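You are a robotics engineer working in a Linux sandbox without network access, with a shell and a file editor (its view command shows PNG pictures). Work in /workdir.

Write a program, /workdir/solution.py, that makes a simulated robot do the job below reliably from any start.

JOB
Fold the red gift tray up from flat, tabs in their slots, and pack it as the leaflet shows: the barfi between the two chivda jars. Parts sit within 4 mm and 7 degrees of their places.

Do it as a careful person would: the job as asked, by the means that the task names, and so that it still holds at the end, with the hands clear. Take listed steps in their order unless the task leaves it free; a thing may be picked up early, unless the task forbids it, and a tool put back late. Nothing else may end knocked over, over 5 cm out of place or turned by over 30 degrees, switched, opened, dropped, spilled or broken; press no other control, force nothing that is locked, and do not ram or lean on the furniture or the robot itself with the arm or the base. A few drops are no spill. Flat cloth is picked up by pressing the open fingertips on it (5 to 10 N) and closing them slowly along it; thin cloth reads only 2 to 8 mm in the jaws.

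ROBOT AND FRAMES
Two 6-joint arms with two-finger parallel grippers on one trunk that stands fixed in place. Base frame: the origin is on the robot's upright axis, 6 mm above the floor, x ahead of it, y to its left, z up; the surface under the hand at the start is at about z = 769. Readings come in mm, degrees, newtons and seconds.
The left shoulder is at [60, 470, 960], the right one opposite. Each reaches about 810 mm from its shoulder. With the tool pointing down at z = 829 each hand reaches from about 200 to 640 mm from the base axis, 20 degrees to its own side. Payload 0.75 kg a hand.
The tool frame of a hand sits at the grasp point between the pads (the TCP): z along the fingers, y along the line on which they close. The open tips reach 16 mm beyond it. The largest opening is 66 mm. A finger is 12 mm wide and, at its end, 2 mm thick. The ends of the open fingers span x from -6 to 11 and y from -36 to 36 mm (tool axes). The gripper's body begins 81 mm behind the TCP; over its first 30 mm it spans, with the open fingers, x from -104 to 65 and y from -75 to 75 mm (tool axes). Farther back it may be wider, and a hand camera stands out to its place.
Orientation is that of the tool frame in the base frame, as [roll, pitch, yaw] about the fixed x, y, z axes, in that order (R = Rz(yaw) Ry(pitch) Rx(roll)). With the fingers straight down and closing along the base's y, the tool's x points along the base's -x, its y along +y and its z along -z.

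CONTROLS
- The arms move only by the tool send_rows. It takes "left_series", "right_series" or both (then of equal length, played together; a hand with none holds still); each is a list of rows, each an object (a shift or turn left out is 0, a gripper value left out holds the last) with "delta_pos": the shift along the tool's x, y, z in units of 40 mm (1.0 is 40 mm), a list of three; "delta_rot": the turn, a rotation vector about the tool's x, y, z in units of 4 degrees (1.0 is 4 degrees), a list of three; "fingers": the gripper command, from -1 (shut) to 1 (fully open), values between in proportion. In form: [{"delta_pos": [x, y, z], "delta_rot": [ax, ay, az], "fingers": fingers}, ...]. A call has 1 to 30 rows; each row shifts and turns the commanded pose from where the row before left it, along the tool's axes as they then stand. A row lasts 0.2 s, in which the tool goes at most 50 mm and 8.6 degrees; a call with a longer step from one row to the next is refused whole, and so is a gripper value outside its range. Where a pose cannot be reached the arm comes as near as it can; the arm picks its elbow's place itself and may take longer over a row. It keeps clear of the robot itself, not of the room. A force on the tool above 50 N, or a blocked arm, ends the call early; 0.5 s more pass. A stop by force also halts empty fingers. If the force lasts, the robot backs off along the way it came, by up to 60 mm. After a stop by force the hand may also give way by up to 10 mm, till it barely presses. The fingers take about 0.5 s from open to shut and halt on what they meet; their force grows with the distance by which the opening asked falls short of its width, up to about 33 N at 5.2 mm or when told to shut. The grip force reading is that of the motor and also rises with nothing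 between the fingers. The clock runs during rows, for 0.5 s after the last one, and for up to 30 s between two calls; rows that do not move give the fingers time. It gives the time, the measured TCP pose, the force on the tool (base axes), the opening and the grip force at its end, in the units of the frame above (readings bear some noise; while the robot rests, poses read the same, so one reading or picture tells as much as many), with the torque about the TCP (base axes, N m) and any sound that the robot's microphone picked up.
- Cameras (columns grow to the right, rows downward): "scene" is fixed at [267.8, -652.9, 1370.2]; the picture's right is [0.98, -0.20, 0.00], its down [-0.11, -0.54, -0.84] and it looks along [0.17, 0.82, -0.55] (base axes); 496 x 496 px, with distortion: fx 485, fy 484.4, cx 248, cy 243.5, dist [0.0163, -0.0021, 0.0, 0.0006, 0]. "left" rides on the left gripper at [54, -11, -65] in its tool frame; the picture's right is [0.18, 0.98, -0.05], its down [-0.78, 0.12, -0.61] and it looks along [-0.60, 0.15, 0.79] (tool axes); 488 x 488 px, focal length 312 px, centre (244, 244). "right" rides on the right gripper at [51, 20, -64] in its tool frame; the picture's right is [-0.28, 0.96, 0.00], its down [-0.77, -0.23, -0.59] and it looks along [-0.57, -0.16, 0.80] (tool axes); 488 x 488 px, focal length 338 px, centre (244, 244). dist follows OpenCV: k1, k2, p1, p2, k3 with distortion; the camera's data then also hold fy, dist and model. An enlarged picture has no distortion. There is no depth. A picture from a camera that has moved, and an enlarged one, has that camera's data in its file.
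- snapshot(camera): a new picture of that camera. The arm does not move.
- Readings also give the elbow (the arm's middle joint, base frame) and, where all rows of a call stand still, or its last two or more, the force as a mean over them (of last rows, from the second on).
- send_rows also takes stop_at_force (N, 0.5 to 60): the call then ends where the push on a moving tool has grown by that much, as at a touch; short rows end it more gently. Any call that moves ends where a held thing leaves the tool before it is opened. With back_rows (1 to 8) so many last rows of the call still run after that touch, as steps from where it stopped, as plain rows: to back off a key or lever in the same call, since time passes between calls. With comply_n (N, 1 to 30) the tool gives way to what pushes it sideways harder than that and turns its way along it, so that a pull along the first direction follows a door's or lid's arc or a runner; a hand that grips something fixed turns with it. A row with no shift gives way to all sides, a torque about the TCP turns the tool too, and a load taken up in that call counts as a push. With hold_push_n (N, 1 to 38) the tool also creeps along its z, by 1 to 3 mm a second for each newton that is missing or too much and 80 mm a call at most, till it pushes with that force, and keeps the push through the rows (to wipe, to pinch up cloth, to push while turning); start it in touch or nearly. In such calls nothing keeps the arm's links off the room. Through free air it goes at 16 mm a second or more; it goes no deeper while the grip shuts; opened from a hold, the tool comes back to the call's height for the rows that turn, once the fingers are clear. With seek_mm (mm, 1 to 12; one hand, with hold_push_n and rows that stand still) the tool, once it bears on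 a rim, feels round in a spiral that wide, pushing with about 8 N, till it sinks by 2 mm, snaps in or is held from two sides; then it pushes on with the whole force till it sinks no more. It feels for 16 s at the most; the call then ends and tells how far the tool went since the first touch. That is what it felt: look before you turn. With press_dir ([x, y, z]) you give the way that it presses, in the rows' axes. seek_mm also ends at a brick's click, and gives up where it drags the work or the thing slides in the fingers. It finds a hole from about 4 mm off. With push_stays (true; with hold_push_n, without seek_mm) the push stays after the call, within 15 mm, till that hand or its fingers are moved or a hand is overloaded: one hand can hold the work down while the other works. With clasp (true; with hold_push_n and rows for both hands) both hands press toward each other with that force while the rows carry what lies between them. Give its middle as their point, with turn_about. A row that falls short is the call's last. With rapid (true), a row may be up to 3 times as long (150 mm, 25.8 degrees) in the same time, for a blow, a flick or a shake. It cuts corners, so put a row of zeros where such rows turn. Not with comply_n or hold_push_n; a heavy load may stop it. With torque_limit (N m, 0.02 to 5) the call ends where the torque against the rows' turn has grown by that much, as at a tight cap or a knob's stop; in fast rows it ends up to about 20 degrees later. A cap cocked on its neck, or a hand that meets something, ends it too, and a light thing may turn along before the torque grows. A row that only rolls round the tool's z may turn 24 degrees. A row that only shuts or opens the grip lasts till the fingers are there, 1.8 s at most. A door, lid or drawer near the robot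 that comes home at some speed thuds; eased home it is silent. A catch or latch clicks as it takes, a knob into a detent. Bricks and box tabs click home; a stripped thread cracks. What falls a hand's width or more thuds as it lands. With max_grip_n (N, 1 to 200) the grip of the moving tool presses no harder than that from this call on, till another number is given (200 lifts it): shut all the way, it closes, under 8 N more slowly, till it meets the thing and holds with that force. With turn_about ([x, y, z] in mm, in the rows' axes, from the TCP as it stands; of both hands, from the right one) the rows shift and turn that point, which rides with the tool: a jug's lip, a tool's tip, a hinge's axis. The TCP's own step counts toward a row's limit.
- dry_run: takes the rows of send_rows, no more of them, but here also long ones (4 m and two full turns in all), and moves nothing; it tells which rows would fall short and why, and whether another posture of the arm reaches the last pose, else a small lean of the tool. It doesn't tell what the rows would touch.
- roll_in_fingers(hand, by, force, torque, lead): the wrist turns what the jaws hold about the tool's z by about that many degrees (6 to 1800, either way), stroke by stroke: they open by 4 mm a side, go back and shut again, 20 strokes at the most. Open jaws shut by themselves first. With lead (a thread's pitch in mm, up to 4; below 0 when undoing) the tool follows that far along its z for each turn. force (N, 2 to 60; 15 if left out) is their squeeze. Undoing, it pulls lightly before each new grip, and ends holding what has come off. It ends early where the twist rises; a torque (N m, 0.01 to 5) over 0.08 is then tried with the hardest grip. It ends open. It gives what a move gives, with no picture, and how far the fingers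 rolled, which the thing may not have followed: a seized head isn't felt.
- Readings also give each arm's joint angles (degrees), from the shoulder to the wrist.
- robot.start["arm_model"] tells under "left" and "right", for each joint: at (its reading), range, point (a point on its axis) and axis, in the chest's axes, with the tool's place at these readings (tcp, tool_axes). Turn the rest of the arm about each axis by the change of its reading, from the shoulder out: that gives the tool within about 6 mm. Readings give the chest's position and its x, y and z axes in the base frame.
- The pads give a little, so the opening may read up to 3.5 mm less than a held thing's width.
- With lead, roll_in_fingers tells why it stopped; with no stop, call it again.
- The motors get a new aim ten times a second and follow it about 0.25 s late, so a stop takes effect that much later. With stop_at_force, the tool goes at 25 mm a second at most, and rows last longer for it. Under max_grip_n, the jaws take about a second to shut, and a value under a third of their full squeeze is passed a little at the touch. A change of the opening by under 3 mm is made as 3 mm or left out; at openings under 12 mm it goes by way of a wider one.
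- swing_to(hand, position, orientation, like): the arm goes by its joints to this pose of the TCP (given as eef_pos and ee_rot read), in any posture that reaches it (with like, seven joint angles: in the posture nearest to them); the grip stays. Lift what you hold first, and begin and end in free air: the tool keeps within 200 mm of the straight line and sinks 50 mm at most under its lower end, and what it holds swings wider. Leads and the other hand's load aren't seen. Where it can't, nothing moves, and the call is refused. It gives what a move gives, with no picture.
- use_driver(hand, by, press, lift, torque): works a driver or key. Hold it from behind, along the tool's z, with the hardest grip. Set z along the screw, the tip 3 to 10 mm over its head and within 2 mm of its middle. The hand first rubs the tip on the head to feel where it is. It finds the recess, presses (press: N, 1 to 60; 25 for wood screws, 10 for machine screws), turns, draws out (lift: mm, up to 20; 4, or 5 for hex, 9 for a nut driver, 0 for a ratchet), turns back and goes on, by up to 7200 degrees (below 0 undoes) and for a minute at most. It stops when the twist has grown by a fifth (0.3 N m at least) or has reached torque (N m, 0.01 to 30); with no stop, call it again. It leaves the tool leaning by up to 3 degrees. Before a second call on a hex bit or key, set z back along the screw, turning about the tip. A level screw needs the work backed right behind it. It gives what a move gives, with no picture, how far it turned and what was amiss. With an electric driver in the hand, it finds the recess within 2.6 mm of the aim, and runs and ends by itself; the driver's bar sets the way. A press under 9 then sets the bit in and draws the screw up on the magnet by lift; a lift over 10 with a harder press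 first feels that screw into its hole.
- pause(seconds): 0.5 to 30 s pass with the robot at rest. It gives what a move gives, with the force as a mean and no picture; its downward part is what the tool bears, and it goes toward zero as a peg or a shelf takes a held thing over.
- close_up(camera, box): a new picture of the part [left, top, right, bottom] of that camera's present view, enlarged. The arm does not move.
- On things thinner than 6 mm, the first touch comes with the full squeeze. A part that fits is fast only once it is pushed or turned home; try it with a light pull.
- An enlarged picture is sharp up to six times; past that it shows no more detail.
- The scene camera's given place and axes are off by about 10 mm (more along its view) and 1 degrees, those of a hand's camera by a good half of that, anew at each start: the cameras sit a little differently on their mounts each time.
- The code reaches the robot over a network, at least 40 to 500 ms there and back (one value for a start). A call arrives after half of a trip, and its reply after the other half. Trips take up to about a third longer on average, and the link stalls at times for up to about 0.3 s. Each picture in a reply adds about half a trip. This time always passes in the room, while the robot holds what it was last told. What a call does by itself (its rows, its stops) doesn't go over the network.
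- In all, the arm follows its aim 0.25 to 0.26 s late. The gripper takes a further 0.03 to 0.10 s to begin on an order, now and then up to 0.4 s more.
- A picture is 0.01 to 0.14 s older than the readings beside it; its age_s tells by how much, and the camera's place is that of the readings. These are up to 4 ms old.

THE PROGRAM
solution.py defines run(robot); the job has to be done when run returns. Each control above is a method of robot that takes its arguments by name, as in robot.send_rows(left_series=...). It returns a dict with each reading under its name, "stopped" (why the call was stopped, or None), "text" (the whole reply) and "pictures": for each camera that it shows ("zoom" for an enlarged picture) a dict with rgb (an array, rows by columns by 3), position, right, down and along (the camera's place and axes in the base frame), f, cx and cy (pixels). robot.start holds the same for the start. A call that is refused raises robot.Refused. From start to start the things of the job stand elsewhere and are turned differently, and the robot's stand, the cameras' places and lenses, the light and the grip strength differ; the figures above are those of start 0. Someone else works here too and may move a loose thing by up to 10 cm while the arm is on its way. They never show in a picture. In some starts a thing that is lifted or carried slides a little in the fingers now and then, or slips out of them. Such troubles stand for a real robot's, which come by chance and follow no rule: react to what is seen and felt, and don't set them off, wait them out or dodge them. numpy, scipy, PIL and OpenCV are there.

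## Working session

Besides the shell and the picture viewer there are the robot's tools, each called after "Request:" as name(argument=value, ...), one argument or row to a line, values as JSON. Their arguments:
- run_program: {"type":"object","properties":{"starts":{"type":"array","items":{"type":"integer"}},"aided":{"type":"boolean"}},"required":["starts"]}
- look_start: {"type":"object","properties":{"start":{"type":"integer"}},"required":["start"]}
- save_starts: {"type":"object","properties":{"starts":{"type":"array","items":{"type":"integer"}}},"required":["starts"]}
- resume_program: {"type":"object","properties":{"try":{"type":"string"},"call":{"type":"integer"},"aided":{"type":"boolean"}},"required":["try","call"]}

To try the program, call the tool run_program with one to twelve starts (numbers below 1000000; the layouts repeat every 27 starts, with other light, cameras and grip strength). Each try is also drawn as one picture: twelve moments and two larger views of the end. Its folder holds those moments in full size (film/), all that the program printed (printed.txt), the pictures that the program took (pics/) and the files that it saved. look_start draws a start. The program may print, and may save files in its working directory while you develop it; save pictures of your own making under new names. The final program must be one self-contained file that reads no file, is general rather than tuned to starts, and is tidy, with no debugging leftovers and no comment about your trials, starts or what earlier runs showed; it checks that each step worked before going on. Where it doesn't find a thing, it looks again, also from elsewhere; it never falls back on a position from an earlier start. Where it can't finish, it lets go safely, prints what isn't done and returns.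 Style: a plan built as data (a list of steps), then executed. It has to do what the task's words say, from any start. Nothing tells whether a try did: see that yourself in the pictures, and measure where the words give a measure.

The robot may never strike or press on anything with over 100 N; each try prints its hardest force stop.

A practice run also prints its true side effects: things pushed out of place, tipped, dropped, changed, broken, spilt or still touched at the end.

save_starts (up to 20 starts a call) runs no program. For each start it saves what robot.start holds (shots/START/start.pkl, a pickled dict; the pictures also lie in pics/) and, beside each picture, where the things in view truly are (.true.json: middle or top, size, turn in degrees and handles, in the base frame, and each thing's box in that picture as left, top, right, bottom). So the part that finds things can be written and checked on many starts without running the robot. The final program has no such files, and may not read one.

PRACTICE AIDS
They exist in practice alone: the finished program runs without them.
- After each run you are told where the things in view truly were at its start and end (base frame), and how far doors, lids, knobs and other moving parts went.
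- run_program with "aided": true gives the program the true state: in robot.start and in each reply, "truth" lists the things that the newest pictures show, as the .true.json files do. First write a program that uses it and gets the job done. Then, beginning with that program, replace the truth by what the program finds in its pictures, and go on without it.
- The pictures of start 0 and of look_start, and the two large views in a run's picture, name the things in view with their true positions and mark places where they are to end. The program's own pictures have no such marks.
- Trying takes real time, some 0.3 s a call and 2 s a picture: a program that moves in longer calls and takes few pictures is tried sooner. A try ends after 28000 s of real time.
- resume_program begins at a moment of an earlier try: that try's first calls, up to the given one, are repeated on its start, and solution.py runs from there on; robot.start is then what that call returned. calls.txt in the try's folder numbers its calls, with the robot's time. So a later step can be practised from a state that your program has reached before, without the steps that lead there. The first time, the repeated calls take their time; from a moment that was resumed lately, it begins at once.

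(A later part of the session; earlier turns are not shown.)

View /workdir/pics/m1.png

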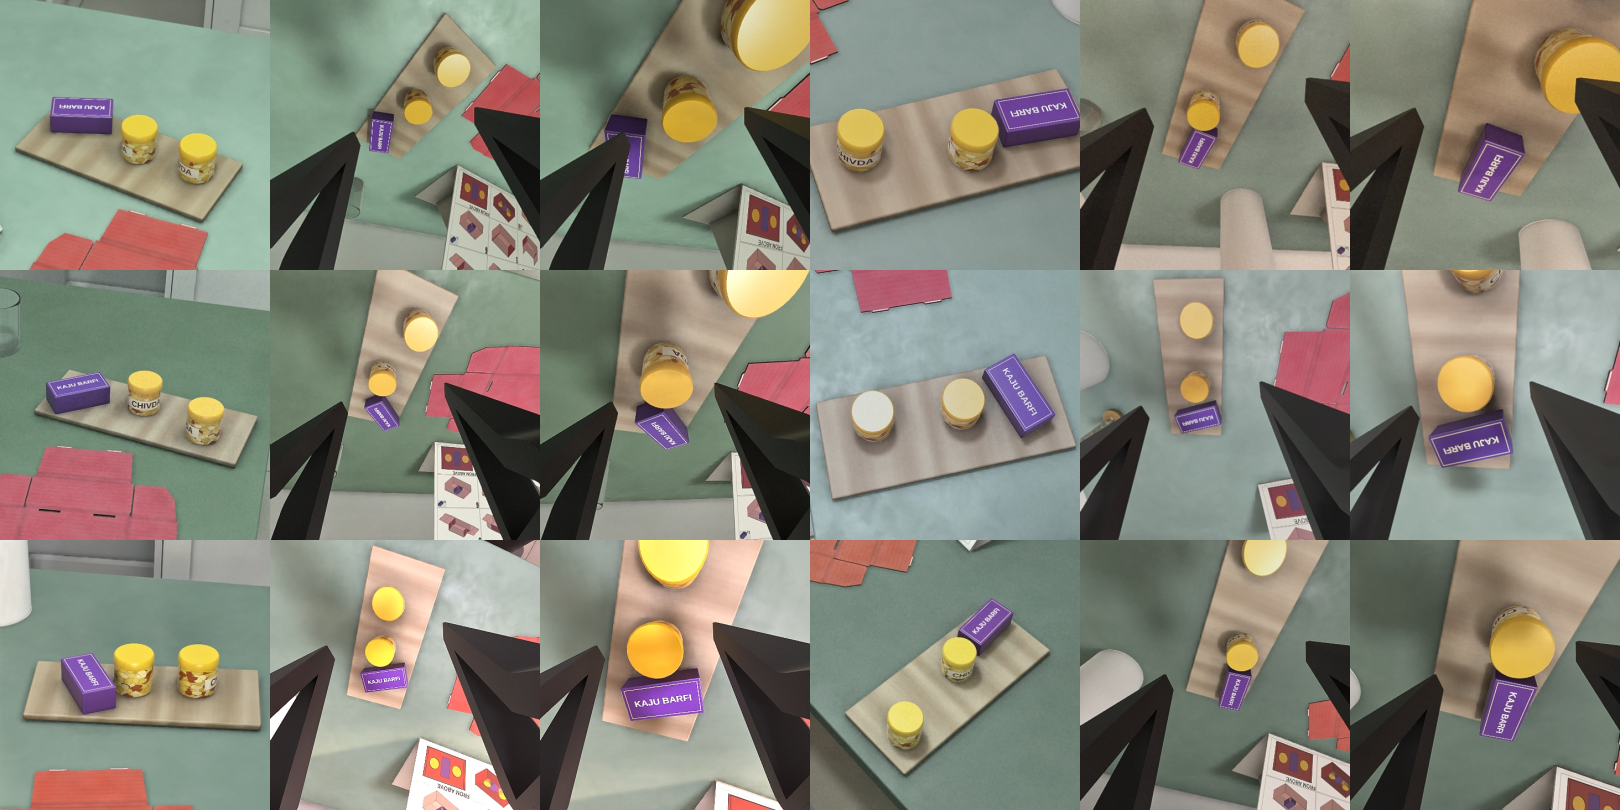

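```bash
cd /workdir && ls && wc -l src/*.py exp/*.py && cat src/a_geom.py src/b_arm.py
```

```text
ed.py
exp
last.sh
lib.py
mk.sh
mont.py
old
p.sh
pics
res.py
runs
shots
solution.py
src
start0
summ.py
t1.py
t10.py
t2.py
t3.py
t4.py
t5.py
t6.py
t7.py
t8.py
t9.py
v1.py
v2.py
v3.py
v4.py
  154 src/a_geom.py
  206 src/b_arm.py
  137 src/c_see.py
  171 src/d_tray.py
   82 src/dev.py
  159 src/e_cell.py
  122 src/f_fold.py
  163 src/g_end.py
  103 src/h_move.py
    1 src/model.py
   13 exp/e1.py
    8 exp/e2.py
   11 exp/e3.py
    5 exp/e4.py
   12 exp/e5.py
   19 exp/e6.py
    6 exp/e7.py
   21 exp/e8.py
 1393 total
import contextlib
import math

import cv2
import numpy as np
from scipy.ndimage import grey_erosion, map_coordinates
from scipy.optimize import least_squares
from scipy.spatial.transform import Rotation

X, Y, Z = np.eye(3)
SIDE = {"left": 1.0, "right": -1.0}


def unit(v):
    v = np.asarray(v, float)
    return v / np.linalg.norm(v)


def rotvec(v):
    return cv2.Rodrigues(np.asarray(v, float))[0]


def turn(axis, degrees):
    return rotvec(unit(axis) * math.radians(degrees))


def log_rot(R):
    return Rotation.from_matrix(R).as_rotvec()


def pose(R=None, p=(0, 0, 0)):
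    T = np.eye(4)
    if R is not None:
        T[:3, :3] = R
    T[:3, 3] = p
    return T


def inv(T):
    return pose(T[:3, :3].T, -T[:3, :3].T @ T[:3, 3])


def apply(T, points):
    return np.asarray(points, float) @ T[:3, :3].T + T[:3, 3]


def about(point, axis, degrees):
    R = turn(axis, degrees)
    return pose(R, np.asarray(point, float) - R @ point)


def facing(z, y):
    """Tool axes with the fingers along z, closing as nearly as can be along y."""
    z = unit(z)
    x = unit(np.cross(y, z))
    return np.column_stack([x, np.cross(z, x), z])


def gap(A, B):
    """Distance and angle between two poses."""
    return np.linalg.norm(A[:3, 3] - B[:3, 3]), math.degrees(np.linalg.norm(log_rot(A[:3, :3].T @ B[:3, :3])))


def blend(A, B, t):
    return pose(A[:3, :3] @ rotvec(t * log_rot(A[:3, :3].T @ B[:3, :3])), A[:3, 3] + t * (B[:3, 3] - A[:3, 3]))


def small(x):
    """The pose made of a shift in mm and a rotation vector in degrees."""
    return pose(rotvec(np.radians(x[3:6])), x[:3])


def level(x, y, z, yaw):
    return pose(turn(Z, yaw), (x, y, z))


def heading(v):
    return math.degrees(math.atan2(v[1], v[0]))


def ray(degrees):
    return np.array([math.cos(math.radians(degrees)), math.sin(math.radians(degrees))])


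def span(start, end, step):
    """Even steps from start to end, without the start."""
    return np.linspace(start, end, int(abs(end - start) / step) + 2)[1:]


def raised(T, by):
    return pose(None, by * Z) @ T


def at_tip(R, point, finger=0, width=0.0):
    """The tool pose that puts the tip of one finger (-1 or 1; 0 is midway) at a point."""
    return pose(R, np.asarray(point, float) - R @ (3, finger * width / 2, 16))


class Chain:
    """Kinematics of one arm, from the model that the robot gives."""

    def __init__(self, start, hand):
        m = start["arm_model"][hand]
        used = [i for i, a in enumerate(m["axis"]) if np.any(a)]
        chest = np.array(start["chest position"])
        self.used = used
        self.at = np.array(m["at"])[used]
        self.range = np.array(m["range"])[used]
        self.points = np.array(m["point"])[used] + chest
        self.axes = np.array(m["axis"])[used]
        self.home = pose(Rotation.from_matrix(np.array(m["tool_axes"]).T).as_matrix(), m["tcp"] + chest)
        self.shoulder = self.points[1]
        self.sign = np.sign(self.axes[0][2])
        upper = self.points[2] - self.shoulder
        self.upper = np.linalg.norm(upper)
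        self.crook = math.acos(upper[2] / self.upper) * np.sign(np.cross(Z, upper) @ self.axes[1]) - math.radians(self.at[1])
        self.fore = np.linalg.norm(self.points[4] - self.points[2])
        self.hand = np.linalg.norm(self.home[:3, 3] - self.points[4])

    def forward(self, q):
        """The tool's pose, and the joints' points and axes, at the joint angles q."""
        T, points, axes = np.eye(4), [], []
        for p, a, d in zip(self.points, self.axes, np.asarray(q) - self.at):
            points.append(apply(T, p))
            axes.append(T[:3, :3] @ a)
            T = T @ about(p, a, d)
        return T @ self.home, np.array(points), np.array(axes)

    def stretch(self, T):
        return np.linalg.norm(T[:3, 3] - self.hand * T[:3, 2] - self.shoulder) / (self.upper + self.fore)

    def solve(self, T, near=None):
        """Joint angles for a pose, elbow up, with the wrist flipped as near as can be to other angles; None if it is too far."""
        w = T[:3, 3] - self.hand * T[:3, 2] - self.shoulder
        d = np.linalg.norm(w)
        if not 120 < d < self.upper + self.fore - 1:
            return None
        waist = math.atan2(w[1], w[0])
        line = math.acos(w[2] / d)
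        upper = line - math.acos((self.upper ** 2 + d * d - self.fore ** 2) / (2 * self.upper * d))
        fore = line + math.acos((self.fore ** 2 + d * d - self.upper ** 2) / (2 * self.fore * d))
        R = (rotvec(Z * waist) @ rotvec(Y * fore)).T @ T[:3, :3]
        s = self.sign
        flip = 1.0 if R[:2, 2] @ ray(0 if near is None else s * near[3]) > 0 or (near is None and R[2, 2] < 0.85) else -1.0
        return np.degrees([s * waist, upper - self.crook, fore - upper + self.crook, s * math.atan2(flip * R[1, 2], flip * R[0, 2]),
                           flip * math.acos(np.clip(R[2, 2], -1, 1)), s * math.atan2(flip * R[2, 1], -flip * R[2, 0])])

    def loads(self, q):
        """The torques of the arm's own weight on its joints, and those of one newton at the tool."""
        T, points, axes = self.forward(q)
        weight = np.zeros(6)
        for p, kg, n in ((points[1:3].mean(0), 0.8, 2), (points[[2, 4]].mean(0), 0.95, 3), (apply(T, [-15, 0, -120]), 0.85, 6)):
            weight[:n] += kg * 9.81e-3 * (np.cross(p - points, -Z) * axes).sum(1)[:n]
        return weight, np.cross(axes, T[:3, 3] - points) / 1000


# ---------------------------------------------------------------- the arms

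OPEN = 66.0
PLATE_EDGE, PLATE_TOP = 205.0, 835.0  # bounds of the plate on which the arms stand
# Balls that cover a gripper's body, in the tool's axes.
HAND = np.array([(0, -52, -100, 30), (0, 0, -100, 30), (0, 52, -100, 30), (0, 0, -135, 42), (0, 0, -175, 42), (0, 0, -215, 42),
                 (-78, 0, -105, 35), (-45, 0, -130, 25)], float)
GIVE = np.array([0.7, 0.18, 0.2, 2.0, 0.8, 5.0])  # degrees that each joint yields to one N m
# A joint rests off its command by: its load, a constant, its friction, and friction that grows with the load.
LAG = np.array([[0, 0, 0.3, 0], [0.14, 0, 0.25, 0.065], [0.15, 0, 0.55, 0], [1.3, 0, 0.25, 0], [0, 0, 0.3, 0], [5, 0, 0.45, 0]])
LAG_DOUBT = np.array([[0.01, 0.1, 0.3, 0.01], [0.1, 0.1, 0.2, 0.04], [0.1, 0.1, 0.3, 0.04], [0.6, 0.1, 0.3, 0.2], [0.5, 0.1, 0.3, 0.2], [2, 0.1, 0.4, 0.5]])


class Trouble(Exception):
    """A step did not go as it should."""


class Link:
    """Calls the robot, and keeps its newest readings and the count of clicks heard."""

    def __init__(self, robot):
        self.robot, self.last, self.clicks = robot, robot.start, 0

    def call(self, control, **arguments):
        try:
            reply = getattr(self.robot, control)(**arguments)
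        except self.robot.Refused as why:
            raise Trouble(f"{control} was refused: {why}") from None
        if "left_eef_pos" in reply:
            self.last = reply
        self.clicks += str(reply.get("heard")).count("click")
        return reply


class Arm:
    """Moves a hand through true poses: it makes up for the joints' offsets, sag and friction.

    A waypoint is a pose, or a tuple of pose, opening and, if wanted, the force to press with."""

    def __init__(self, link, hand):
        self.link, self.hand, self.chain = link, hand, Chain(link.last, hand)
        self.given_mount = inv(self.read()) @ camera_pose(link.last["pictures"][hand])
        self.errors = np.zeros(15)  # of the six joints, the camera's place and turn, and the place of the arm's foot
        self.lag, self.rests = LAG.copy(), []
        self.sent = self.aim = self.read()
        self.way, self.push, self.bias = np.zeros(6), np.zeros(3), np.zeros(3)
        self.width = self.opening()

    def reading(self, name):
        return self.link.last[f"{self.hand}_{name}"]

    def read(self):
        return pose(Rotation.from_euler("xyz", self.reading("ee_rot"), degrees=True).as_matrix(), self.reading("eef_pos"))

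    def joints(self):
        return np.array(self.reading("joint angles"))[self.chain.used]

    def opening(self):
        return self.reading("grip_width")

    def true(self, read, q, errors):
        return pose(None, errors[12:15]) @ self.chain.forward(q + errors[:6])[0] @ inv(self.chain.forward(q)[0]) @ read

    def now(self):
        return self.true(self.read(), self.joints(), self.errors)

    def mount(self):
        return self.given_mount @ small(self.errors[6:12])

    def tip(self, finger=0):
        return apply(self.now(), (3, finger * self.opening() / 2, 16))

    def solve(self, T, near=None):
        """The true joint angles for a true pose, or None."""
        q = self.chain.solve(pose(None, -self.errors[12:]) @ T, near)
        return q if q is not None and np.all(q > self.chain.range[:, 0]) and np.all(q < self.chain.range[:, 1]) else None

    def stretch(self, T):
        return self.chain.stretch(pose(None, -self.errors[12:]) @ T)

    def reaches(self, *path, stretch=0.98):
        """Whether the arm can go through these poses with room in every joint, and without its wrist coming straight."""
        room, last = 6 + (0.98 - stretch) * 100, None
        for T in path:
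            hand = np.vstack([apply(T, HAND[:, :3]) - HAND[:, 3:], apply(T, [(0, 0, -10), (25, 0, -60)]) - 45])[:, ::2]
            free = np.all(np.any(hand > (PLATE_EDGE + 3 * room - 18, PLATE_TOP + 10), axis=1))
            q = self.solve(T, last) if free and 1.2 - stretch < self.stretch(T) < stretch else None
            if q is None or np.any(q < self.chain.range[:, 0] + room) or np.any(q > self.chain.range[:, 1] - room):
                return False
            if last is not None:
                bends = np.linalg.norm(np.linspace(last[4] * ray(last[3]), q[4] * ray(q[3]), 6), axis=1)
                if bends.min() < room + 3 or abs(q[5] - last[5]) > 150 or q[4] * last[4] < 0:
                    return False
            last = q
        return True

    def swing_to_first(self, poses):
        """Swing to the first of these poses to which there is a way, and tell whether there was one."""
        for T in poses:
            if self.reaches(T, stretch=0.96):
                with contextlib.suppress(Trouble):
                    self.swing(T)
                    return True
        return False

    def balls(self, T, width):
        """Centres and radii of balls that cover the hand and the arm with the tool at T."""
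        fingers = [(1, s * (width / 2 + 0.22 * d), 16 - d, 7 + 0.2 * d) for s in (-1, 1) for d in (4, 12, 21, 31, 43, 57, 73)]
        hand = np.vstack([fingers, HAND, (*self.mount()[:3, 3], 15)])
        centres, radii, q = apply(T, hand[:, :3]), hand[:, 3], self.solve(T)
        if q is None:
            return centres, radii
        p = self.chain.forward(q)[1] + self.errors[12:]
        return np.vstack([centres, np.linspace(p[1], p[2], 7), np.linspace(p[2], p[4], 7)]), np.r_[radii, np.full(14, 50)]

    def lowest(self, T):
        centres, radii = self.balls(T, OPEN)
        return (centres[:, 2] - radii)[centres[:, 0] > PLATE_EDGE].min(initial=T[2, 3])

    def leaning(self, point, lean, roll=0.0, aside=0.0):
        """Tool axes with the fingers down, tipped away from the shoulder by lean and to its left by aside."""
        return turn(Z, heading(point - self.chain.shoulder)) @ turn(X, aside) @ turn(Y, -lean) @ facing(-Z, Y) @ turn(Z, roll)

    def _terms(self, weight):
        return np.column_stack([weight, np.ones(6), -self.way, -self.way * np.abs(weight)])

    def _command(self, q, push):
        weight, lever = self.chain.loads(q)
        return q - self.errors[:6] - (self.lag * self._terms(weight)).sum(1) + GIVE * (lever @ push)

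    def _solve(self, T, near=None):
        q = self.solve(pose(None, self.bias) @ T, near)
        if q is None:
            raise Trouble(f"the {self.hand} hand does not reach there")
        return q

    def _learn(self, command, moved):
        """Refit the lag of the joints with where they have now come to rest in free air."""
        self.rests.append((self._terms(self.chain.loads(command)[0]) * moved[:, None], self.joints() - command))
        for j in range(6):
            A, b = np.array([r[0][j] for r in self.rests]), np.array([r[1][j] for r in self.rests])
            self.lag[j] = LAG[j] + np.linalg.solve(A.T @ A + np.diag((0.1 / LAG_DOUBT[j]) ** 2), A.T @ np.clip(b - A @ LAG[j], -2, 2))

    def swing(self, T):
        """Go to a pose by the joints, through free air."""
        self.bias, self.push = np.zeros(3), np.zeros(3)
        q = self._solve(T)
        change = q - self.joints() - self.errors[:6]
        self.way = np.sign(change)
        command = self._command(q, self.push)
        S = self.chain.forward(command)[0]
        reply = self.link.call("swing_to", hand=self.hand, position=S[:3, 3].tolist(), like=np.insert(command, 2, 0).tolist(),
                               orientation=Rotation.from_matrix(S[:3, :3]).as_euler("xyz", degrees=True).tolist())
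        self.sent, self.aim = S, T
        self._check(reply)
        self._learn(command, np.abs(change) > 2)

    def go(self, *path, step=20.0, swivel=6.0, wait=0, grip=None):
        """Go straight through waypoints, by at most step mm and swivel degrees a row; grip limits the squeeze."""
        rows, sent, aim, width, push = [], self.sent, self.aim, self.width, self.push
        last = self.solve(pose(None, self.bias) @ aim, self.joints())
        for point in path:
            T, w, F = (*point, np.zeros(3))[:3] if isinstance(point, tuple) else (point, width, np.zeros(3))
            shares = span(0, 1, 1 / max(1e-3, *np.divide(gap(aim, T), (step, swivel))))
            harder = (F - push) * shares[0] * (np.linalg.norm(F) > np.linalg.norm(push) + 5)
            for t in shares:
                q = self._solve(blend(aim, T, t), self.joints() if last is None else last)
                if last is not None:
                    self.way = np.clip(self.way + (q - last + GIVE * (self.chain.loads(q)[1] @ harder)) / 0.15, -1, 1)
                last, first, S = q, sent, self.chain.forward(self._command(q, push + t * (F - push)))[0]
                for part in span(0, 1, 1 / max(1e-3, *np.divide(gap(first, S), (48, 8.3)))):
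                    D = inv(sent) @ blend(first, S, part)
                    sent = blend(first, S, part)
                    rows.append({"delta_pos": (D[:3, 3] / 40).tolist(), "delta_rot": (np.degrees(log_rot(D[:3, :3])) / 4).tolist(),
                                 "fingers": float(np.clip(2 * (width + t * (w - width)) / OPEN - 1, -1, 1))})
                sent = S
            aim, width, push = T, w, np.asarray(F, float)
        self.sent, self.aim, self.width, self.push = sent, aim, width, push
        rows += [{}] * wait
        for i in range(0, len(rows), 30):
            self._check(self.link.call("send_rows", **{self.hand + "_series": rows[i:i + 30]}, **({"max_grip_n": grip} if grip else {})))

    def _check(self, reply):
        """After a stop or a shortfall the robot holds the pose that it has got to."""
        why = reply.get("stopped") or next((key for key in reply if "out of reach" in key), None)
        if why:
            self.sent, self.aim, self.width = self.read(), self.now(), self.opening()
            self.bias, self.push = np.zeros(3), np.zeros(3)
            raise Trouble(f"the {self.hand} hand was stopped: {why}")

    def trim(self):
        """Allow from here on for the error that the hand now has, in free air."""
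        self.bias = self.bias + np.clip(self.aim[:3, 3] - self.now()[:3, 3], -6, 6) * (0.8, 0.8, 0.4)

    def grip(self, width, force=None, wait=2):
        self.go((self.aim, width, self.push), wait=wait, grip=force)

    def drawn_in(self, T):
        """The pose T, or the nearest one toward the shoulder if it is too far."""
        inward = unit((self.chain.shoulder - T[:3, 3]) * (1, 1, 0))
        return next((S for d in range(0, 300, 5) for S in [pose(None, d * inward) @ T] if self.stretch(S) < 0.98), T)

    def rise(self, by):
        self.go(*[self.drawn_in(raised(self.aim, part * by)) for part in (0.3, 0.6, 1)])
```

```bash
cd /workdir && cat src/c_see.py src/d_tray.py
```

```text
# ---------------------------------------------------------------- pictures

def camera_pose(picture):
    axes = np.column_stack([picture["right"], picture["down"], picture["along"]])
    return pose(Rotation.from_matrix(axes).as_matrix(), picture["position"])


def tint(rgb, colour):
    """How strongly each pixel has this colour, and which pixels have it."""
    r, g, b = cv2.split(cv2.GaussianBlur(rgb.astype(np.float32), (0, 0), 0.8))
    if colour == "red":
        strength = (r - g) / (r + g + 20)
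        return strength, (strength > 0.2) & (b < 0.8 * r) & (g - b < 0.6 * (r - g))
    if colour == "purple":
        strength = (b - g) / (b + g + 20)
        return strength, (strength > 0.16) & (b > r) & (r > 0.9 * g)
    strength = (np.minimum(r, g) - b) / (g + b + 20)
    return strength, (strength > 0.27) & (r > 0.95 * g) & (g > 0.62 * r)


class View:
    """A picture without distortion, its camera's true pose, and the pixels that the robot may hide."""

    def __init__(self, picture, camera, balls):
        self.rgb, self.camera = picture["rgb"], camera
        self.f, self.centre = picture["f"], np.array([picture["cx"], picture["cy"]], float)
        self.free = np.ones(self.rgb.shape[:2], np.uint8)
        if picture.get("dist") is not None:
            K = np.array([[self.f, 0, self.centre[0]], [0, picture["fy"], self.centre[1]], [0, 0, 1]])
            square = np.array([K[0], [0, self.f, self.centre[1]], K[2]])
            self.rgb, self.free = (cv2.undistort(a, K, np.array(picture["dist"], float), None, square) for a in (self.rgb, self.free))
        self.free &= (self.on_plane(np.indices(self.free.shape).reshape(2, -1).T[:, ::-1], PLATE_TOP)[:, 0] > PLATE_EDGE).reshape(self.free.shape)
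        rim = np.array([ray(a) for a in range(0, 360, 30)])
        for c, r in zip(apply(inv(camera), balls[0]), balls[1] + 5):
            if c[2] > r:
                disc = c + r * rim @ facing(c, Y)[:, :2].T
                cv2.fillConvexPoly(self.free, np.int32(np.clip(disc[:, :2] / disc[:, 2:] * self.f + self.centre, -5000, 5000)), 0)

    def project(self, points):
        c = apply(inv(self.camera), points)
        return c[..., :2] / np.maximum(c[..., 2:], 20) * self.f + self.centre

    def on_plane(self, pixels, z):
        d = np.column_stack([(pixels - self.centre) / self.f, np.ones(len(pixels))]) @ self.camera[:3, :3].T
        return self.camera[:3, 3] + d * ((z - self.camera[2, 3]) / np.minimum(d[:, 2:], -0.05))

    def patches(self, colour):
        """The patches of one colour, holes filled, the largest first."""
        self.strength, mask = tint(self.rgb, colour)
        mask = cv2.morphologyEx(np.uint8(mask), cv2.MORPH_OPEN, np.ones((2, 2)))
        mask = cv2.morphologyEx(mask, cv2.MORPH_CLOSE, np.ones((7, 7)))
        outlines = sorted(cv2.findContours(mask, cv2.RETR_EXTERNAL, cv2.CHAIN_APPROX_NONE)[0], key=cv2.contourArea, reverse=True)
        return [cv2.drawContours(np.zeros_like(mask), [c], 0, 1, -1) for c in outlines[:12] if cv2.contourArea(c) > 40]

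    def take(self, mask):
        """Take this mask as the thing to be fitted, and find its border to a part of a pixel."""
        self.coarse = cv2.resize(mask * 255, None, fx=0.5, fy=0.5, interpolation=cv2.INTER_AREA) > 127
        self.counts = self.free[::2, ::2][:self.coarse.shape[0], :self.coarse.shape[1]] > 0
        usable = cv2.erode(self.free, np.ones((9, 9)), borderValue=0)
        p = np.vstack([np.zeros((0, 2), int)] + [c[::3, 0] for c in cv2.findContours(mask, cv2.RETR_EXTERNAL, cv2.CHAIN_APPROX_NONE)[0]])
        p = p[usable[p[:, 1], p[:, 0]] > 0]
        inward = np.dstack(np.gradient(cv2.GaussianBlur(np.float32(mask), (0, 0), 2))[::-1])[p[:, 1], p[:, 0]]
        inward /= np.linalg.norm(inward, axis=1, keepdims=True) + 1e-9
        s = np.arange(-3.5, 3.1, 0.5)
        line = p[:, None] + s[:, None] * inward[:, None]
        rise = np.maximum(np.diff(map_coordinates(self.strength, [line[..., 1], line[..., 0]], order=1), axis=1), 0) ** 2 + 1e-12
        self.border = p + inward * (rise @ (s[1:] - 0.25) / rise.sum(1))[:, None]

    def outlines(self, solids):
        corners = np.split(self.project(np.vstack(solids)), np.cumsum([len(s) for s in solids])[:-1])
        return [c[cv2.convexHull(np.float32(c), returnPoints=False)[:, 0]] for c in corners]

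    def drawn(self, solids):
        mask = np.zeros(self.coarse.shape, np.uint8)
        for outline in self.outlines(solids):
            cv2.fillConvexPoly(mask, np.int32(outline * 8 - 4), 1, shift=4)
        return mask > 0

    def mismatch(self, solids):
        """The area in which these convex solids and the mask differ, as a share of the mask."""
        return np.count_nonzero((self.drawn(solids) != self.coarse) & self.counts) / (np.count_nonzero(self.coarse & self.counts) + 10)

    def misses(self, solids):
        """By how many pixels each point of the border lies outside these convex solids."""
        result = np.full(len(self.border), 1e3)
        for corners in self.outlines(solids):
            normals = (np.roll(corners, -1, 0) - corners)[:, ::-1] * (1, -1)
            normals /= np.linalg.norm(normals, axis=1, keepdims=True) + 1e-12
            result = np.minimum(result, (normals @ self.border.T - (corners * normals).sum(1)[:, None]).max(0))
        return result


def descend(cost, x, steps, rounds=4):
    """Lower a cost one number at a time, in ever smaller steps."""
    x, best = np.array(x, float), cost(x)
    for scale in 0.5 ** np.arange(rounds):
        for _ in range(12):
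            before = best
            for i in np.nonzero(steps)[0]:
                for sign in (1, -1):
                    trial = x.copy()
                    trial[i] += sign * scale * steps[i]
                    value = cost(trial)
                    if value < best:
                        x, best = trial, value
                        break
            if best == before:
                break
    return x, best


def fit(views, shape, doubt, starts=None):
    """The numbers x for which the solids shape(x) match the views, each expected within its doubt of 0.

    Also gives the share of the border that is explained, and the fit's Jacobian."""
    doubt = np.asarray(doubt, float)
    loose = doubt > 0

    def rough(x):
        solids = shape(x)
        return np.mean([v.mismatch(solids) for v in views]) + 0.001 * np.sum(np.log1p((x[loose] / doubt[loose]) ** 2))

    def misses(y):
        x[loose] = y
        solids = shape(x)
        return np.concatenate([v.misses(solids) for v in views])

    def residuals(y, scale):
        e = misses(y) / scale
        return np.r_[e / np.sqrt(1 + e * e / 4), 3 * y / doubt[loose]]

    x = min((descend(rough, s, doubt) for s in starts or [np.zeros(len(doubt))]), key=lambda found: found[1])[0]
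    for scale in (2.5, 0.7):
        result = least_squares(residuals, x[loose], args=(scale,), x_scale=doubt[loose], max_nfev=25, ftol=1e-4)
    return x, np.mean(np.r_[np.abs(misses(result.x)) < 2, np.zeros(3)]), result.jac


# ---------------------------------------------------------------- the tray

# In the tray's own axes x runs along it, toward the end that is being folded, and z is 0 on the table.
CARD = 3.0
HALF_WIDTH, WALL, HEIGHT = 69.0, 63.0, 66.0
EAR_CREASE = 104.9
END_CREASES = (108.3, 171.3, 178.2)
FLAP_END = 239.1


def plate(half):
    """The corners of both faces of a piece of card."""
    return np.array([[(x, y, z) for x, y in half] for z in (0, CARD)], float)


def mirrored(half):
    return plate(half + [(x, -y) for x, y in half])


FLOOR = mirrored([(-108.3, 69), (108.3, 69)])
LONG_WALL = plate([(-104.9, 69), (104.9, 69), (104.9, 131.9), (-104.9, 131.9)])
EAR = plate([(104.9, 129.9), (144.9, 127.2), (169.7, 113.9), (169.7, 76.2), (165.7, 72.2), (104.9, 72.2)])
END = [mirrored([(108.3, 68.7), (113, 70.4), (171.8, 70.4)]), mirrored([(171.3, 66.5), (178.2, 66.3)]),
       mirrored([(178.2, 66.3), (FLAP_END, 63.4)])]
# Places in Tray.angles, by side (the sign of y) and end (the sign of x).
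WALLS = {1: 0, -1: 1}
EARS = {(1, 1): 2, (1, -1): 3, (-1, 1): 4, (-1, -1): 5}
ENDS = {1: [6, 7, 8], -1: [9, 10, 11]}


class Tray:
    """Where the tray lies, and how far each of its creases is folded."""

    def __init__(self, place, angles=None):
        self.place, self.angles = place, np.zeros(12) if angles is None else np.array(angles, float)

    def at(self, x, y, z=0.0):
        return apply(self.place, (x, y, z))

    def bent(self, changes):
        return Tray(self.place, [changes.get(i, angle) for i, angle in enumerate(self.angles)])

    def reversed(self):
        """The same tray, with its axes turned toward the other end."""
        return Tray(self.place @ level(0, 0, 0, 180), self.angles[[1, 0, 5, 4, 3, 2, 9, 10, 11, 6, 7, 8]])

    def parts(self):
        """Each piece of card, with the pose that takes it from the flat blank to where it is."""
        yield self.place, FLOOR
        for side, i in WALLS.items():
            wall = about((0, HALF_WIDTH, CARD / 2), X, self.angles[i])
            yield self.place @ np.diag([1, side, 1, 1]) @ wall, LONG_WALL
            for end in ENDS:
                yield self.place @ np.diag([end, side, 1, 1]) @ wall @ about((EAR_CREASE, 0, CARD / 2), -Y, self.angles[EARS[end, side]]), EAR
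        for end, creases in ENDS.items():
            T = self.place @ np.diag([end, 1, 1, 1])
            for x, i, faces in zip(END_CREASES, creases, END):
                T = T @ about((x, 0, CARD / 2), -Y, self.angles[i])
                yield T, faces

    def solids(self, eye):
        """What looks red from the eye: the near face of each piece, and of the outer end walls their edges too."""
        return [apply(T, np.vstack(faces) if faces is END[0] else faces[int((eye - T[:3, 3]) @ T[:3, 2] > 0)]) for T, faces in self.parts()]

    def corners(self):
        return np.vstack([apply(T, np.vstack(faces)) for T, faces in self.parts()])


def take_red(view, tray):
    """Take the red patches of a view that can belong to the tray, and not the leaflet's drawings."""
    patches = view.patches("red")
    if not patches:
        raise Trouble("the tray is not in view")
    expected = np.zeros_like(patches[0])
    for outline in view.outlines(tray.solids(view.camera[:3, 3])):
        cv2.fillConvexPoly(expected, np.int32(outline), 1)
    view.take(sum(p for p in patches if p.sum() > 0.4 * patches[0].sum() or (p & expected).sum() > 0.8 * p.sum()))


def sight_blank(view, place, shift, tilt):
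    """The flat blank's pose as this view has it, in all six numbers, and the weights of their errors."""
    take_red(view, Tray(place))
    middle = view.on_plane(2 * np.argwhere(view.coarse).mean(0)[None, ::-1], place[2, 3])[0]
    pivot = inv(place) @ pose(place[:3, :3], middle)

    def moved(x):
        return place @ pivot @ small(x) @ inv(pivot)

    x, explained, jacobian = fit([view], lambda x: Tray(moved(x)).solids(view.camera[:3, 3]), [shift] * 3 + [tilt] * 3)
    spread = 4 * np.linalg.inv(jacobian.T @ jacobian) + np.diag([0.3, 0.3, 0.4, 0.08, 0.08, 0.08]) ** 2
    return moved(x), pivot, np.linalg.cholesky(np.linalg.inv(spread)).T, explained


def sight_tray(view, guesses, shift=8.0, bend=12.0):
    """The tray as this view has it, found from the best of some guesses, and the share of its border that is explained."""
    first = guesses[0]
    take_red(view, first)

    def moved(x):
        return Tray(first.place @ small(x), first.angles + x[6:])

    starts = [np.r_[D[:3, 3], np.degrees(log_rot(D[:3, :3])), g.angles - first.angles] for g in guesses for D in [inv(first.place) @ g.place]]
    doubt = np.r_[shift, shift, 1, 0.3, 0.3, shift / 2, bend * np.array([1] * 6 + [0.6, 0.15, 0.6] * 2)]
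    x, explained, _ = fit([view], lambda x: moved(x).solids(view.camera[:3, 3]), doubt, starts)
    seen = moved(x)
    return Tray(level(*seen.place[:2, 3], first.place[2, 3], heading(seen.place[:3, 0])), seen.angles), explained


def guess_blank(view):
    """A first pose of the blank, from the size and the long axis of the largest red patch."""
    patches = view.patches("red")
    if not patches:
        raise Trouble("no red tray is in view")
    pixels = cv2.findContours(patches[0], cv2.RETR_EXTERNAL, cv2.CHAIN_APPROX_NONE)[0][0][:, 0]
    eye, z = view.camera[2, 3], view.camera[2, 3] - 700
    area = sum(cv2.contourArea(cv2.convexHull(np.float32(s[:, :2]))) for s in Tray(np.eye(4)).solids(Z))
    z = eye - (eye - z) * math.sqrt(area / cv2.contourArea(np.float32(view.on_plane(pixels, z)[:, :2])))
    m = cv2.moments(np.float32(view.on_plane(pixels, z)[:, :2]))
    return level(m["m10"] / m["m00"], m["m01"] / m["m00"], z, heading((m["mu20"] - m["mu02"], 2 * m["mu11"])) / 2 % 180)


class TableMap:
    """The bare table round the blank: as far out from it as the views agree on no edge."""

    CELL = 2.0
    HALF = np.array([680.0, 440.0])

    def __init__(self):
        x, y = np.meshgrid(*(np.arange(-h, h, self.CELL) for h in self.HALF))
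        self.grid = np.dstack([x, y, 0 * x])
        self.edges, self.looks = np.zeros(x.shape, np.uint8), np.zeros(x.shape, np.uint8)

    def add(self, view, blank):
        """Count the edges in a view in which the flat blank has this pose."""
        points = apply(blank, self.grid)
        pixels = np.float32(view.project(points))
        flat = np.log(cv2.remap(cv2.GaussianBlur(np.float32(view.rgb), (0, 0), 0.7), pixels, None, cv2.INTER_LINEAR) + 20)
        step = np.hypot(*np.gradient(cv2.GaussianBlur(flat, (0, 0), 0.8), axis=(0, 1))).max(2)
        steep = np.linalg.norm(points - view.camera[:3, 3], axis=2) < 2.4 * (view.camera[2, 3] - blank[2, 3])
        known = cv2.erode(cv2.remap(view.free, pixels, None, cv2.INTER_NEAREST), np.ones((11, 11))) & steep
        self.edges += cv2.dilate(np.uint8(step > 0.03), np.ones((3, 3))) & known
        self.looks += known

    def finish(self, blank):
        self.blank = blank
        covered = np.zeros(self.looks.shape, np.uint8)
        for solid in Tray(np.eye(4)).solids(Z):
            cv2.fillConvexPoly(covered, cv2.convexHull(np.int32((solid[:, :2] + self.HALF) / self.CELL)), 1)
        bare = np.uint8(self.edges < 0.45 * self.looks) | cv2.dilate(covered, np.ones((15, 15)))
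        middle, flags = tuple(self.HALF / self.CELL), cv2.INTER_NEAREST | cv2.WARP_FILL_OUTLIERS
        rays = np.minimum.accumulate(cv2.warpPolar(bare, (700, 1440), middle, 350, flags), axis=1)
        rays = cv2.morphologyEx(rays, cv2.MORPH_OPEN, np.ones((25, 1)))
        bare = cv2.warpPolar(rays, bare.shape[::-1], middle, 350, flags | cv2.WARP_INVERSE_MAP)
        self.bare = self._distances(bare)
        # Card may also pass over the table's front edge, as far as the robot's own plate.
        toward_robot = -blank[0, :2] * 90 / self.CELL
        beyond = cv2.warpAffine(bare, np.column_stack([np.eye(2), toward_robot]), bare.shape[::-1], flags=cv2.INTER_NEAREST)
        ahead = np.all(apply(blank, self.grid)[..., :2] > (PLATE_EDGE, Tray(blank).corners()[:, 1].min()), axis=2)
        self.airy = self._distances(bare | beyond & ahead)
        self.grid = None

    def _distances(self, mask):
        return np.float16(self.CELL * (cv2.distanceTransform(mask, cv2.DIST_L2, 5) - cv2.distanceTransform(1 - mask, cv2.DIST_L2, 5)))

    def room(self, points, overhang=False):
        """How far each of these points is from the end of the bare table."""
        p = (apply(inv(self.blank), points)[..., :2] + self.HALF) / self.CELL
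        p = np.int32(np.clip(p, 0, np.array(self.bare.shape[::-1]) - 1))
        return np.float32((self.airy if overhang else self.bare)[p[..., 1], p[..., 0]])
```

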